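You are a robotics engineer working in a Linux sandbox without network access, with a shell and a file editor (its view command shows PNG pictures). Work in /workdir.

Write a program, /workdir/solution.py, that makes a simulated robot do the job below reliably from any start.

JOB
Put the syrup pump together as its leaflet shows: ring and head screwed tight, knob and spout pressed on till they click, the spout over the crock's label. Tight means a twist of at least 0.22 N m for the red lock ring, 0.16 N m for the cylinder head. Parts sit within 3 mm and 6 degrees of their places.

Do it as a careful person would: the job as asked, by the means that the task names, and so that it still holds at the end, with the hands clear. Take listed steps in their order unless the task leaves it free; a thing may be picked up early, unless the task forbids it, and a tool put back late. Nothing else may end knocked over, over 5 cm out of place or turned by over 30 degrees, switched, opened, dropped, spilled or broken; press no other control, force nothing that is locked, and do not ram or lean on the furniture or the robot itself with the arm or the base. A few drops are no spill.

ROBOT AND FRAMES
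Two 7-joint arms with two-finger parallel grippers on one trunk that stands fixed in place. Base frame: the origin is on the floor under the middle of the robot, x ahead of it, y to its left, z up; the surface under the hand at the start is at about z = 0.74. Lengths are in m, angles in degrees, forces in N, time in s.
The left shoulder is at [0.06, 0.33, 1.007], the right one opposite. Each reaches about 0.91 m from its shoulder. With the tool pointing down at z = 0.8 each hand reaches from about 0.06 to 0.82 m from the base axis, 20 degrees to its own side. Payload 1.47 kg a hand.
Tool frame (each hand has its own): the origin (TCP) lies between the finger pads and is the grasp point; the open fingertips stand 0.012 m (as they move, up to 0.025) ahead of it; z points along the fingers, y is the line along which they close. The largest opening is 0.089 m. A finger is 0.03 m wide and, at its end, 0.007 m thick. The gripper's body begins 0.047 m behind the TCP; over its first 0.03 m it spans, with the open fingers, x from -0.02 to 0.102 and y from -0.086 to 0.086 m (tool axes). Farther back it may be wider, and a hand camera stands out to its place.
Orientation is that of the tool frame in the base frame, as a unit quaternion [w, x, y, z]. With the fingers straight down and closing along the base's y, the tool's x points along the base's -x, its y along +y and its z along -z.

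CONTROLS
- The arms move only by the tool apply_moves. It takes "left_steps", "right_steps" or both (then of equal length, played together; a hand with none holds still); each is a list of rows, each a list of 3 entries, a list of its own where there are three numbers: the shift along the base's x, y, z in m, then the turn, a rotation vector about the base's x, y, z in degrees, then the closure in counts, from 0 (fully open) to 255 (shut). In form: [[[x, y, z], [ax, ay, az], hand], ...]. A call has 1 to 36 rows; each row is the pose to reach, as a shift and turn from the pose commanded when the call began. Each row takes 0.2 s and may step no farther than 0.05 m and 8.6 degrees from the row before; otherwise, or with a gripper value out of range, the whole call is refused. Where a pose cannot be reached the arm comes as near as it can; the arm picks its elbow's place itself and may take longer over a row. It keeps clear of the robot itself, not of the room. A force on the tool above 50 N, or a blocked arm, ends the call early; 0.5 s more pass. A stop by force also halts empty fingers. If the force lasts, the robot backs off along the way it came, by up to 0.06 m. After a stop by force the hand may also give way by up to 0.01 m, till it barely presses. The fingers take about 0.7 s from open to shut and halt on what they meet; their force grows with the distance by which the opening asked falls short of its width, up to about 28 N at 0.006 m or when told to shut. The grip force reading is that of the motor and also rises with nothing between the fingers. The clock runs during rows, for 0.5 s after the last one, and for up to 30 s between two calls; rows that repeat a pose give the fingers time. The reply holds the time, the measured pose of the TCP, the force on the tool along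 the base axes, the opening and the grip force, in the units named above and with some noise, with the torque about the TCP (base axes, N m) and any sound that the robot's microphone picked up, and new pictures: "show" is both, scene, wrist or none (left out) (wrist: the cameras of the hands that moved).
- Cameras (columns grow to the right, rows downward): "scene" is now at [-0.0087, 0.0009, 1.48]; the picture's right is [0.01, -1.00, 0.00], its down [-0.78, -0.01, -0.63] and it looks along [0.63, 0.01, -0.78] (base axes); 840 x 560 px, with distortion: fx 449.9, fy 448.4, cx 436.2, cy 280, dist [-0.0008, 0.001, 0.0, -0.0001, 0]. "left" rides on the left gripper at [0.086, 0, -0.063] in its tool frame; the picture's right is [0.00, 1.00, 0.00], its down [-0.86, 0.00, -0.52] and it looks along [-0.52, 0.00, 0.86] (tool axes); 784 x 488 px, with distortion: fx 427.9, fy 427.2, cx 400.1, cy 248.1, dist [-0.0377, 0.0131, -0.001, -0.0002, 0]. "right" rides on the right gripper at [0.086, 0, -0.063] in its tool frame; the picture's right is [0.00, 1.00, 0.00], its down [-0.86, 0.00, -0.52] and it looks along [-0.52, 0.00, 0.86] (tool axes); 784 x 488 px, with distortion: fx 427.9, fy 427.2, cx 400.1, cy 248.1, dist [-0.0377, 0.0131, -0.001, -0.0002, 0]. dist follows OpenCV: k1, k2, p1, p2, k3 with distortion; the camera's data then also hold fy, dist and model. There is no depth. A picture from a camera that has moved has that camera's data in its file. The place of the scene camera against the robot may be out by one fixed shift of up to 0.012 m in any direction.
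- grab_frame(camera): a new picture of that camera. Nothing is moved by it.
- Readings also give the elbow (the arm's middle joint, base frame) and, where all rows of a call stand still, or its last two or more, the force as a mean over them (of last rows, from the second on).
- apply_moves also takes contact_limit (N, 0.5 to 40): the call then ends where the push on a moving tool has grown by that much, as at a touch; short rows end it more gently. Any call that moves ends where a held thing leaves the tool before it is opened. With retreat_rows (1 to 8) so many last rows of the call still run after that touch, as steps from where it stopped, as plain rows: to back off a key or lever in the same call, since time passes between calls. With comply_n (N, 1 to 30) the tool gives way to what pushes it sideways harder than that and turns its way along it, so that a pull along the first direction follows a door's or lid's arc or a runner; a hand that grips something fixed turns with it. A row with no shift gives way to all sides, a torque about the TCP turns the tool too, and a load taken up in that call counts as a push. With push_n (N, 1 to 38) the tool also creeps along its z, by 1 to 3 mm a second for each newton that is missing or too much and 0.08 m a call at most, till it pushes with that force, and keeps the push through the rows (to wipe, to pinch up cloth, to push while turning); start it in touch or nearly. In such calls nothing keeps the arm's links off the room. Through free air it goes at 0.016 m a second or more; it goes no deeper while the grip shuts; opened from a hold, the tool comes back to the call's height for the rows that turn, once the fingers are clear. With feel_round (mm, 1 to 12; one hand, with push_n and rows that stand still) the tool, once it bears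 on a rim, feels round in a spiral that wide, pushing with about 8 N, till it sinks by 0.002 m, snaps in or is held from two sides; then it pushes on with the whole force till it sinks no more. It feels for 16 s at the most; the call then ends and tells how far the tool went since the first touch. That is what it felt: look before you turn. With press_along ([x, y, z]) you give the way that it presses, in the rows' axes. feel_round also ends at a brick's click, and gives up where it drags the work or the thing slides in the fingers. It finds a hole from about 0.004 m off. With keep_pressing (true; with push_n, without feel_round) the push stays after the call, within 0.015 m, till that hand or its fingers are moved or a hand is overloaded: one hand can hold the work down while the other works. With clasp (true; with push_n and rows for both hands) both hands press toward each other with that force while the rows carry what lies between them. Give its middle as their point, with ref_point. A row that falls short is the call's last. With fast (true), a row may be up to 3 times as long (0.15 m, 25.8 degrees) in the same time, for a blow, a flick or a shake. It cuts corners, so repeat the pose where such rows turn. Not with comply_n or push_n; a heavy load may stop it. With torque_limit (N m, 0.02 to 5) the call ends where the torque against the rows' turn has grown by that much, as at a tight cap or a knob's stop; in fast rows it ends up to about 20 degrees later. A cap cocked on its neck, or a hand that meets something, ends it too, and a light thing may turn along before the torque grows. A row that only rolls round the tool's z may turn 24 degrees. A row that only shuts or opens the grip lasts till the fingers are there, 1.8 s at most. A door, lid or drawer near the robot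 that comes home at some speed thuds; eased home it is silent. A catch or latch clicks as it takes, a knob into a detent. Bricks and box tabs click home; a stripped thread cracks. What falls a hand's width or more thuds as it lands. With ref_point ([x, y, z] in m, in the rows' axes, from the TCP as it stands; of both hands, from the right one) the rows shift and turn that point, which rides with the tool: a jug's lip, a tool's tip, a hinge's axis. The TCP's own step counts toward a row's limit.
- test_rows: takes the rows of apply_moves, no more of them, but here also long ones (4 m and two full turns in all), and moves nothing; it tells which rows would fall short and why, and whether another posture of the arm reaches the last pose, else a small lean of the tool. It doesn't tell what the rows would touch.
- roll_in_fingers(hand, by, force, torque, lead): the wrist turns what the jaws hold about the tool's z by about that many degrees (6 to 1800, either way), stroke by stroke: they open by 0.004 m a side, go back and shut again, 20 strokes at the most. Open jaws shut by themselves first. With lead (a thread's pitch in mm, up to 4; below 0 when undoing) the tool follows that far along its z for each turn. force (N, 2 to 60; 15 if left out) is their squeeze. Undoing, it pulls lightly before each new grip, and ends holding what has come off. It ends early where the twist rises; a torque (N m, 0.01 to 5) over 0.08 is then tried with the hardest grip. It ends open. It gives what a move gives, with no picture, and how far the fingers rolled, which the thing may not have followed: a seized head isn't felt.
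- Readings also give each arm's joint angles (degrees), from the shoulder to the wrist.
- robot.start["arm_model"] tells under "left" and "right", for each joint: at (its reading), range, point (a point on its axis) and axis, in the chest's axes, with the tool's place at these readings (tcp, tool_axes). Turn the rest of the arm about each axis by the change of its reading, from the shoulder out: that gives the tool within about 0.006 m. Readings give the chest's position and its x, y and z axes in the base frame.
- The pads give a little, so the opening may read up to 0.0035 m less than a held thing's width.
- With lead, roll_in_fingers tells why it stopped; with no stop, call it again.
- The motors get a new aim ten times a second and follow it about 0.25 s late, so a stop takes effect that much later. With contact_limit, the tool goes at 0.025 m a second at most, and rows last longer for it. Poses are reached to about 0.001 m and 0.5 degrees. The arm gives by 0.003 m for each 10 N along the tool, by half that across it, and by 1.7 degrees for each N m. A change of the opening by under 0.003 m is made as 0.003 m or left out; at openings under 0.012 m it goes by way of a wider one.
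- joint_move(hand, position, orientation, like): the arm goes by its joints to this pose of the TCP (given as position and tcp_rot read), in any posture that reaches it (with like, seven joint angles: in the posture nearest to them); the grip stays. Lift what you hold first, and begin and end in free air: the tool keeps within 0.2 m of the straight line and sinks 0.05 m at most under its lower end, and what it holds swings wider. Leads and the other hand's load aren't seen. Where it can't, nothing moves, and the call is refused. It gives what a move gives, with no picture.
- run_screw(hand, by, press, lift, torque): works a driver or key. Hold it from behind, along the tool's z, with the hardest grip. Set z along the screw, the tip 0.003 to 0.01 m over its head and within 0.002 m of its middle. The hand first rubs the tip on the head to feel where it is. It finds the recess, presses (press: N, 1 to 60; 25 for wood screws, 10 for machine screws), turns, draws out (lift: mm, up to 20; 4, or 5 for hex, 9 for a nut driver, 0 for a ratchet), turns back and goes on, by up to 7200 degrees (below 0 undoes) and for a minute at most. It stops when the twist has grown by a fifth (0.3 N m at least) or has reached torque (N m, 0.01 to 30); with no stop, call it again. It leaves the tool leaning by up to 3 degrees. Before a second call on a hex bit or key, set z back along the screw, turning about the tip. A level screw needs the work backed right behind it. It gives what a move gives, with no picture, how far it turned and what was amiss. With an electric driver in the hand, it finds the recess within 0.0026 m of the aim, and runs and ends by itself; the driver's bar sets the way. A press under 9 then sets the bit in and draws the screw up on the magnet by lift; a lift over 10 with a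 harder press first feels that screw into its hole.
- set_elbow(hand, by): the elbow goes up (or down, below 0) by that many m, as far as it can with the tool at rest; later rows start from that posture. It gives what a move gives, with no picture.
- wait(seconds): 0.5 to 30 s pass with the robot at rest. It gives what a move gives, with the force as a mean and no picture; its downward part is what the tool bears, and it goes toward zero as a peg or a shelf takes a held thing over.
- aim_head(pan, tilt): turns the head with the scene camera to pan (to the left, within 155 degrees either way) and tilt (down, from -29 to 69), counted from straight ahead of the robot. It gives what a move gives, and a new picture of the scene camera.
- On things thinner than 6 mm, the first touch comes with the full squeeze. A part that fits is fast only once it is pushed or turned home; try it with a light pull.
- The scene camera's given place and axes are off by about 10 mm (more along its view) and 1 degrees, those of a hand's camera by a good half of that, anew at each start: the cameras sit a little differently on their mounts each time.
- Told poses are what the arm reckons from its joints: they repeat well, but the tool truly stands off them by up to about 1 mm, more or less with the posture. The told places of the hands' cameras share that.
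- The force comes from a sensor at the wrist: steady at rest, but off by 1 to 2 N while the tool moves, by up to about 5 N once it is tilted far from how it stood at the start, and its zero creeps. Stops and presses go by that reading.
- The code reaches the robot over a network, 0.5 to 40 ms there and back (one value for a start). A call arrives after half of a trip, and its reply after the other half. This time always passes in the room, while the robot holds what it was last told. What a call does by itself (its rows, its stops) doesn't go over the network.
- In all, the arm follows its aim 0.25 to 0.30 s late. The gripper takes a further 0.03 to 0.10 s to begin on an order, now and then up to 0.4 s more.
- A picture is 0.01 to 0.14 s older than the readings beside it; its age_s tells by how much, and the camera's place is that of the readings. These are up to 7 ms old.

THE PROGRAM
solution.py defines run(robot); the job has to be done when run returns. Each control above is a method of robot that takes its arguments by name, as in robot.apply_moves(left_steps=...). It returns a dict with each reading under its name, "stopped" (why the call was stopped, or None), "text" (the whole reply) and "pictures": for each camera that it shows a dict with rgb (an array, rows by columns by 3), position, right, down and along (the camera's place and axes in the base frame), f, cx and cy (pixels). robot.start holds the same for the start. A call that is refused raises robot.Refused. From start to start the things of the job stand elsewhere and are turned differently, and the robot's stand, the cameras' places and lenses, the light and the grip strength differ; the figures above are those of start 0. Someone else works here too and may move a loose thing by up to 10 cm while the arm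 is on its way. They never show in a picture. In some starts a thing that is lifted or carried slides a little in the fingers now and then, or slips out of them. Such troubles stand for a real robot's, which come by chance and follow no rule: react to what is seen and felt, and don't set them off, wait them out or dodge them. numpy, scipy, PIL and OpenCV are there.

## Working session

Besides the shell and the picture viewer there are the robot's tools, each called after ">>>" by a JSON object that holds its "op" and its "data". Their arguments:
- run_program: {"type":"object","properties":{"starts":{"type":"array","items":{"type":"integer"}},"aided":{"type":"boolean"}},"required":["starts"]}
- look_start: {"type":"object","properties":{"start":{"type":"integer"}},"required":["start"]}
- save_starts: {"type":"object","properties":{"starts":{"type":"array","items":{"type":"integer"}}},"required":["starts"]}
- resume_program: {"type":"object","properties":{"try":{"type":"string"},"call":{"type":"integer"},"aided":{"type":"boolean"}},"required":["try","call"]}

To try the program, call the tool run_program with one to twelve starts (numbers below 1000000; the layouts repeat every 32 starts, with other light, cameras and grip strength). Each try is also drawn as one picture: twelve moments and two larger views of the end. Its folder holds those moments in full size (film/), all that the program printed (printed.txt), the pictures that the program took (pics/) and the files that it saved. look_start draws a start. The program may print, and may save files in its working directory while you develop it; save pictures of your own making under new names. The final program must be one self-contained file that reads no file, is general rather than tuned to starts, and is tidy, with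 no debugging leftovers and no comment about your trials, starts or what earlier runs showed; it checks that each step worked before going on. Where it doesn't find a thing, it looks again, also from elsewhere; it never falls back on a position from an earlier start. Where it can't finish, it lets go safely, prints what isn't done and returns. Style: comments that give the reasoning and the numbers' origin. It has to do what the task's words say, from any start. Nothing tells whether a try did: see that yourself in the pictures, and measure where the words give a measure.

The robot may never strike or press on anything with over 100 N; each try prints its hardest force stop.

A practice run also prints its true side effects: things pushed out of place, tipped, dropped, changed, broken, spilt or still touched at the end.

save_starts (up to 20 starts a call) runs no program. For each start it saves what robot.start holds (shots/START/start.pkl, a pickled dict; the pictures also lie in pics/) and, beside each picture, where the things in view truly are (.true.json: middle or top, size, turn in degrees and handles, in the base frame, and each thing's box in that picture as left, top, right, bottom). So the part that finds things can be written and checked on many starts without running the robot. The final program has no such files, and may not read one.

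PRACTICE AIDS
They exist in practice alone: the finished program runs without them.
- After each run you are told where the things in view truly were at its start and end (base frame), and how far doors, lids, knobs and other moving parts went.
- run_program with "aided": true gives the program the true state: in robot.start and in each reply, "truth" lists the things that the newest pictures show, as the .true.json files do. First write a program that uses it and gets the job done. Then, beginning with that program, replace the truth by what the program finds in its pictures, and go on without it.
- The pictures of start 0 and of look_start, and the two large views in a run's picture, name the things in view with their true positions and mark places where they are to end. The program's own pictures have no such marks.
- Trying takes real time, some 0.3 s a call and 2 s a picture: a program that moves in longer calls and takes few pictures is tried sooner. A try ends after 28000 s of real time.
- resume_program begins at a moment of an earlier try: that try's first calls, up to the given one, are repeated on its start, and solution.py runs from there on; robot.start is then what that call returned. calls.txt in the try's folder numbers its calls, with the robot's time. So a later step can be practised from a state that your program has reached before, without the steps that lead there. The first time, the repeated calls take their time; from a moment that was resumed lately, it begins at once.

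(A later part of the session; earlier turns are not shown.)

>>> {"op": "run_program", "data": {"starts": [81,95,67,83,74,66], "aided": true}}

```text
start 81: the program ran to its end; ended at 1252 s after 810 calls; force stops 0; side effects: none; picture: runs/034_start81/film.png
truly, at the start (base frame, m): syrup crock middle [0.497, 0.113, 0.79], turned -88.0 degrees; pump body middle [0.605, 0.244, 0.804], turned -96.0 degrees; crock cover middle [0.612, 0.413, 0.748], turned -77.0 degrees; large valve ball middle [0.376, 0.14, 0.749], turned 1.0 degrees; small valve ball middle [0.416, -0.006, 0.746], turned -76.0 degrees; pump spring middle [0.636, 0.121, 0.775], turned -61.0 degrees; plunger middle [0.671, -0.16, 0.795], turned -74.0 degrees; portion collar middle [0.695, 0.076, 0.746], turned 93.0 degrees; portion collar middle [0.621, -0.109, 0.754], turned -2.0 degrees; red lock ring middle [0.423, 0.241, 0.746], turned 67.0 degrees; cylinder head middle [0.455, 0.346, 0.748], turned 170.0 degrees; pump knob middle [0.404, -0.083, 0.753], turned -138.0 degrees; pump spout middle [0.49, -0.216, 0.758], turned -53.0 degrees; crumb pan middle [0.45, -0.35, 0.749], turned -90.0 degrees; black roller middle [0.625, -0.255, 0.765], turned -90.0 degrees; drying board middle [0.602, -0.098, 0.754], turned -84.0 degrees
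truly, at the end (base frame, m): syrup crock middle [0.499, 0.113, 0.79], turned -88.0 degrees; pump body middle [0.5, 0.113, 0.81], turned -89.0 degrees; crock cover middle [0.501, 0.113, 0.848], turned -89.0 degrees; small valve ball middle [0.45, 0.112, 0.859], turned 105.0 degrees; plunger middle [0.54, 0.114, 0.888], turned -108.0 degrees; portion collar middle [0.695, 0.076, 0.746], turned 93.0 degrees; portion collar middle [0.621, -0.109, 0.754], turned -2.0 degrees; red lock ring middle [0.54, 0.114, 0.849], turned 64.0 degrees; cylinder head middle [0.361, -0.029, 0.748], turned 126.0 degrees; pump knob middle [0.404, -0.083, 0.753], turned -138.0 degrees; pump spout middle [0.49, -0.216, 0.758], turned -53.0 degrees; brass thumb nut middle [0.43, -0.492, 0.748], turned -90.0 degrees; brass thumb nut middle [0.43, -0.554, 0.748], turned -90.0 degrees; green nozzle cap middle [0.43, -0.616, 0.75], turned -90.0 degrees; batter nozzle middle [0.43, -0.685, 0.769], turned -90.0 degrees; crumb pan middle [0.45, -0.35, 0.749], turned -90.0 degrees
cylinder head: it slipped out of the fingers
cylinder head: it stuck 8 mm short of its seat
cylinder head: it stuck 8 mm short of its seat
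cylinder head: it stuck 8 mm short of its seat
cylinder head: it stuck 8 mm short of its seat
cylinder head: it stuck 8 mm short of its seat
cylinder head: it stuck 8 mm short of its seat
Not done: cylinder head, collar, collar, knob, spout

start 95: the program ran to its end; ended at 4478 s after 2166 calls; force stops 0; side effects: none; picture: runs/034_start95/film.png
truly, at the start (base frame, m): syrup crock middle [0.444, 0.15, 0.79], turned 82.0 degrees; pump body middle [0.526, 0.291, 0.804], turned -77.0 degrees; crock cover middle [0.558, 0.459, 0.748], turned -98.0 degrees; large valve ball middle [0.346, -0.081, 0.749], turned 176.0 degrees; small valve ball middle [0.711, -0.01, 0.746], turned 163.0 degrees; pump spring middle [0.572, 0.106, 0.775], turned -36.0 degrees; plunger middle [0.35, 0.039, 0.787], turned 60.0 degrees; portion collar middle [0.677, 0.247, 0.746], turned -46.0 degrees; portion collar middle [0.552, 0.04, 0.754], turned -105.0 degrees; red lock ring middle [0.363, 0.268, 0.746], turned -104.0 degrees; cylinder head middle [0.369, 0.451, 0.748], turned 47.0 degrees; pump knob middle [0.694, 0.142, 0.753], turned 117.0 degrees; pump spout middle [0.491, -0.095, 0.775], turned -90.0 degrees; black roller middle [0.575, -0.205, 0.765], turned -90.0 degrees; drying board middle [0.515, -0.03, 0.754], turned -90.0 degrees; red roller middle [0.575, -0.267, 0.765], turned -90.0 degrees
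truly, at the end (base frame, m): syrup crock middle [0.443, 0.15, 0.79], turned 82.0 degrees; pump body middle [0.443, 0.15, 0.81], turned 81.0 degrees; crock cover middle [0.444, 0.151, 0.848], turned 81.0 degrees; small valve ball middle [0.492, 0.143, 0.859], turned 170.0 degrees; plunger middle [0.404, 0.156, 0.888], turned -29.0 degrees; portion collar middle [0.677, 0.247, 0.746], turned -46.0 degrees; portion collar middle [0.552, 0.04, 0.754], turned -105.0 degrees; red lock ring middle [0.404, 0.157, 0.849], turned -92.0 degrees; cylinder head middle [0.404, 0.157, 0.878], turned 84.0 degrees; pump knob middle [0.694, 0.142, 0.753], turned 117.0 degrees; pump spout middle [0.491, -0.095, 0.775], turned -90.0 degrees; brass thumb nut middle [0.38, -0.504, 0.748], turned -90.0 degrees; brass thumb nut middle [0.38, -0.442, 0.748], turned -90.0 degrees; green nozzle cap middle [0.38, -0.566, 0.75], turned -90.0 degrees; batter nozzle middle [0.38, -0.635, 0.769], turned -90.0 degrees; nozzle holder middle [0.38, -0.635, 0.753], turned -90.0 degrees
cylinder head: it slipped out of the fingers
cylinder head: its place couldn't be made out
cylinder head: the arm didn't get there
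cylinder head: its place couldn't be made out
cylinder head: its place couldn't be made out
cylinder head: apply_moves was refused: row 1 steps farther than a row can; nothing moved
cylinder head: apply_moves was refused: row 1 steps farther than a row can; nothing moved
Not done: cylinder head, collar, collar, knob, spout

start 67: the program ran to its end; ended at 1583 s after 897 calls; force stops 0; side effects: none; picture: runs/034_start67/film.png
truly, at the start (base frame, m): syrup crock middle [0.59, 0.149, 0.79], turned -95.0 degrees; pump body middle [0.651, 0.276, 0.804], turned 98.0 degrees; crock cover middle [0.639, 0.426, 0.748], turned -95.0 degrees; large valve ball middle [0.489, 0.0, 0.757], turned -70.0 degrees; small valve ball middle [0.474, 0.09, 0.746], turned -173.0 degrees; pump spring middle [0.736, -0.051, 0.775], turned 103.0 degrees; plunger middle [0.693, -0.107, 0.795], turned -13.0 degrees; portion collar middle [0.381, 0.06, 0.746], turned -151.0 degrees; portion collar middle [0.66, -0.043, 0.754], turned -95.0 degrees; red lock ring middle [0.467, 0.258, 0.746], turned 11.0 degrees; cylinder head middle [0.412, 0.339, 0.748], turned -102.0 degrees; pump knob middle [0.718, 0.012, 0.753], turned -45.0 degrees; pump spout middle [0.535, -0.108, 0.775], turned -90.0 degrees; drying board middle [0.558, -0.043, 0.754], turned -90.0 degrees; crumb pan middle [0.45, -0.3, 0.749], turned -90.0 degrees; black roller middle [0.625, -0.205, 0.765], turned -90.0 degrees
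truly, at the end (base frame, m): syrup crock middle [0.591, 0.148, 0.79], turned -95.0 degrees; pump body middle [0.593, 0.148, 0.81], turned -97.0 degrees; crock cover middle [0.593, 0.148, 0.848], turned -97.0 degrees; small valve ball middle [0.544, 0.153, 0.859], turned -54.0 degrees; plunger middle [0.632, 0.143, 0.888], turned 34.0 degrees; portion collar middle [0.633, 0.143, 0.898], turned 117.0 degrees; portion collar middle [0.633, 0.142, 0.886], turned -123.0 degrees; red lock ring middle [0.633, 0.143, 0.849], turned -178.0 degrees; cylinder head middle [0.633, 0.143, 0.872], turned -90.0 degrees; pump knob middle [0.573, 0.16, 0.869], turned -116.0 degrees; pump spout middle [0.535, -0.108, 0.775], turned -89.0 degrees; brass thumb nut middle [0.43, -0.504, 0.748], turned -90.0 degrees; green nozzle cap middle [0.43, -0.566, 0.75], turned -90.0 degrees; brass thumb nut middle [0.43, -0.442, 0.748], turned -90.0 degrees; batter nozzle middle [0.43, -0.635, 0.769], turned -90.0 degrees; nozzle holder middle [0.43, -0.635, 0.753], turned -90.0 degrees
cylinder head: it slipped out of the fingers
knob: it slipped out of the fingers
knob: the fingers didn't close on it as they should
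knob: the fingers came down on something
knob: the fingers came down on something
knob: the fingers came down on something
knob: it didn't click
knob: it isn't on the pump
Not done: knob, spout

start 83: the program ran to its end; ended at 2083 s after 3625 calls; force stops 0; side effects: none; picture: runs/034_start83/film.png
truly, at the start (base frame, m): syrup crock middle [0.586, 0.121, 0.79], turned -88.0 degrees; pump body middle [0.645, 0.255, 0.804], turned -88.0 degrees; crock cover middle [0.509, 0.396, 0.748], turned -82.0 degrees; large valve ball middle [0.721, 0.03, 0.749], turned -51.0 degrees; small valve ball middle [0.605, -0.082, 0.754], turned -31.0 degrees; pump spring middle [0.395, 0.074, 0.775], turned 108.0 degrees; plunger middle [0.55, -0.048, 0.795], turned -20.0 degrees; portion collar middle [0.452, 0.057, 0.746], turned 126.0 degrees; portion collar middle [0.696, -0.042, 0.754], turned 5.0 degrees; red lock ring middle [0.431, 0.164, 0.746], turned 89.0 degrees; cylinder head middle [0.462, 0.281, 0.748], turned -173.0 degrees; pump knob middle [0.626, -0.179, 0.761], turned -11.0 degrees; pump spout middle [0.541, -0.145, 0.775], turned -90.0 degrees; crumb pan middle [0.45, -0.35, 0.749], turned -90.0 degrees; drying board middle [0.565, -0.08, 0.754], turned -90.0 degrees; black roller middle [0.625, -0.255, 0.765], turned -90.0 degrees
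truly, at the end (base frame, m): syrup crock middle [0.635, 0.185, 0.79], turned -91.0 degrees; pump body middle [0.637, 0.187, 0.81], turned -91.0 degrees; crock cover middle [0.637, 0.186, 0.848], turned -91.0 degrees; plunger middle [0.677, 0.186, 0.888], turned 88.0 degrees; portion collar middle [0.452, 0.057, 0.746], turned 126.0 degrees; portion collar middle [0.696, -0.042, 0.754], turned 5.0 degrees; red lock ring middle [0.677, 0.186, 0.849], turned 143.0 degrees; cylinder head middle [0.677, 0.186, 0.878], turned 59.0 degrees; pump knob middle [0.626, -0.179, 0.761], turned -11.0 degrees; pump spout middle [0.541, -0.145, 0.775], turned -90.0 degrees; brass thumb nut middle [0.43, -0.492, 0.748], turned -90.0 degrees; brass thumb nut middle [0.43, -0.554, 0.748], turned -90.0 degrees; green nozzle cap middle [0.43, -0.616, 0.75], turned -90.0 degrees; batter nozzle middle [0.43, -0.685, 0.769], turned -90.0 degrees; crumb pan middle [0.45, -0.35, 0.749], turned -90.0 degrees; nozzle holder middle [0.43, -0.685, 0.753], turned -90.0 degrees
cylinder head: it slipped out of the fingers
cylinder head: its place couldn't be made out
CRASH w7hp6-python3-3.13.15/lib/python3.13/json/encoder.py", line 319, in _iterencode_list
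    yield buf + _floatstr(value)
                ~~~~~~~~~^^^^^^^
RecursionError: maximum recursion depth exceeded

start 74: the program ran to its end; ended at 4956 s after 2126 calls; force stops 0; side effects: sp spout on the floor; picture: runs/034_start74/film.png
truly, at the start (base frame, m): syrup crock middle [0.632, 0.062, 0.79], turned -89.0 degrees; pump body middle [0.674, 0.227, 0.804], turned -95.0 degrees; crock cover middle [0.639, 0.377, 0.748], turned -99.0 degrees; large valve ball middle [0.724, -0.021, 0.749], turned -16.0 degrees; small valve ball middle [0.728, -0.145, 0.754], turned -109.0 degrees; pump spring middle [0.491, -0.2, 0.783], turned -140.0 degrees; plunger middle [0.429, -0.123, 0.787], turned -120.0 degrees; portion collar middle [0.65, -0.134, 0.754], turned 0.0 degrees; portion collar middle [0.804, -0.121, 0.746], turned 115.0 degrees; red lock ring middle [0.48, 0.14, 0.746], turned 88.0 degrees; cylinder head middle [0.541, 0.239, 0.748], turned -139.0 degrees; pump knob middle [0.527, -0.082, 0.763], turned 7.0 degrees; pump spout middle [0.591, -0.195, 0.775], turned -90.0 degrees; drying board middle [0.615, -0.13, 0.754], turned -90.0 degrees; crumb pan middle [0.5, -0.4, 0.749], turned -90.0 degrees; black roller middle [0.675, -0.305, 0.765], turned -90.0 degrees
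truly, at the end (base frame, m): syrup crock middle [0.557, 0.087, 0.79], turned -67.0 degrees; pump body middle [0.554, 0.088, 0.81], turned -66.0 degrees; crock cover middle [0.554, 0.088, 0.848], turned -66.0 degrees; plunger middle [0.591, 0.104, 0.887], turned -170.0 degrees; portion collar middle [0.591, 0.104, 0.886], turned 59.0 degrees; portion collar middle [0.591, 0.105, 0.898], turned 163.0 degrees; red lock ring middle [0.591, 0.104, 0.849], turned 157.0 degrees; cylinder head middle [0.591, 0.104, 0.872], turned 134.0 degrees; pump knob middle [0.591, 0.104, 0.937], turned 71.0 degrees; pump spout middle [0.004, 0.347, 0.012], turned -78.0 degrees; brass thumb nut middle [0.48, -0.542, 0.748], turned -90.0 degrees; brass thumb nut middle [0.48, -0.604, 0.748], turned -90.0 degrees; crumb pan middle [0.5, -0.4, 0.749], turned -90.0 degrees; green nozzle cap middle [0.48, -0.666, 0.75], turned -90.0 degrees; batter nozzle middle [0.48, -0.735, 0.769], turned -90.0 degrees; nozzle holder middle [0.48, -0.735, 0.753], turned -90.0 degrees
cylinder head: it slipped out of the fingers
knob: it slipped out of the fingers
spout: it slipped out of the fingers
spout: no hand can get at it
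spout: its place couldn't be made out

start 66: the program ran to its end; ended at 2565 s after 3879 calls; force stops 0; side effects: none; picture: runs/034_start66/film.png
truly, at the start (base frame, m): syrup crock middle [0.518, -0.029, 0.79], turned -92.0 degrees; pump body middle [0.622, 0.099, 0.804], turned -91.0 degrees; crock cover middle [0.569, 0.25, 0.748], turned -75.0 degrees; large valve ball middle [0.666, 0.005, 0.749], turned 122.0 degrees; small valve ball middle [0.335, -0.163, 0.746], turned 23.0 degrees; pump spring middle [0.488, -0.287, 0.783], turned 176.0 degrees; plunger middle [0.439, -0.316, 0.795], turned 90.0 degrees; portion collar middle [0.357, -0.083, 0.746], turned -176.0 degrees; portion collar middle [0.607, -0.222, 0.754], turned 145.0 degrees; red lock ring middle [0.381, 0.094, 0.746], turned 27.0 degrees; cylinder head middle [0.384, 0.236, 0.748], turned 34.0 degrees; pump knob middle [0.372, -0.018, 0.753], turned 126.0 degrees; pump spout middle [0.686, -0.113, 0.752], turned 14.0 degrees; drying board middle [0.515, -0.23, 0.754], turned -90.0 degrees; black roller middle [0.575, -0.405, 0.765], turned -90.0 degrees; scratched plate middle [0.6, 0.43, 0.752], turned -90.0 degrees
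truly, at the end (base frame, m): syrup crock middle [0.516, -0.029, 0.79], turned -92.0 degrees; pump body middle [0.516, -0.029, 0.81], turned -93.0 degrees; crock cover middle [0.516, -0.03, 0.848], turned -94.0 degrees; portion collar middle [0.357, -0.083, 0.746], turned -176.0 degrees; portion collar middle [0.607, -0.222, 0.754], turned 145.0 degrees; pump knob middle [0.372, -0.018, 0.753], turned 126.0 degrees; waffle baker base middle [0.522, 0.72, 0.794], turned -90.0 degrees
cylinder head: it slipped out of the fingers
cylinder head: apply_moves was refused: row 1 steps farther than a row can; nothing moved
cylinder head: apply_moves was refused: row 1 steps farther than a row can; nothing moved
cylinder head: apply_moves was refused: row 1 steps farther than a row can; nothing moved
cylinder head: apply_moves was refused: row 1 steps farther than a row can; nothing moved
cylinder head: apply_moves was refused: row 1 steps farther than a row can; nothing moved
CRASH w7hp6-python3-3.13.15/lib/python3.13/json/encoder.py", line 319, in _iterencode_list
    yield buf + _floatstr(value)
                ~~~~~~~~~^^^^^^^
RecursionError: maximum recursion depth exceeded
```

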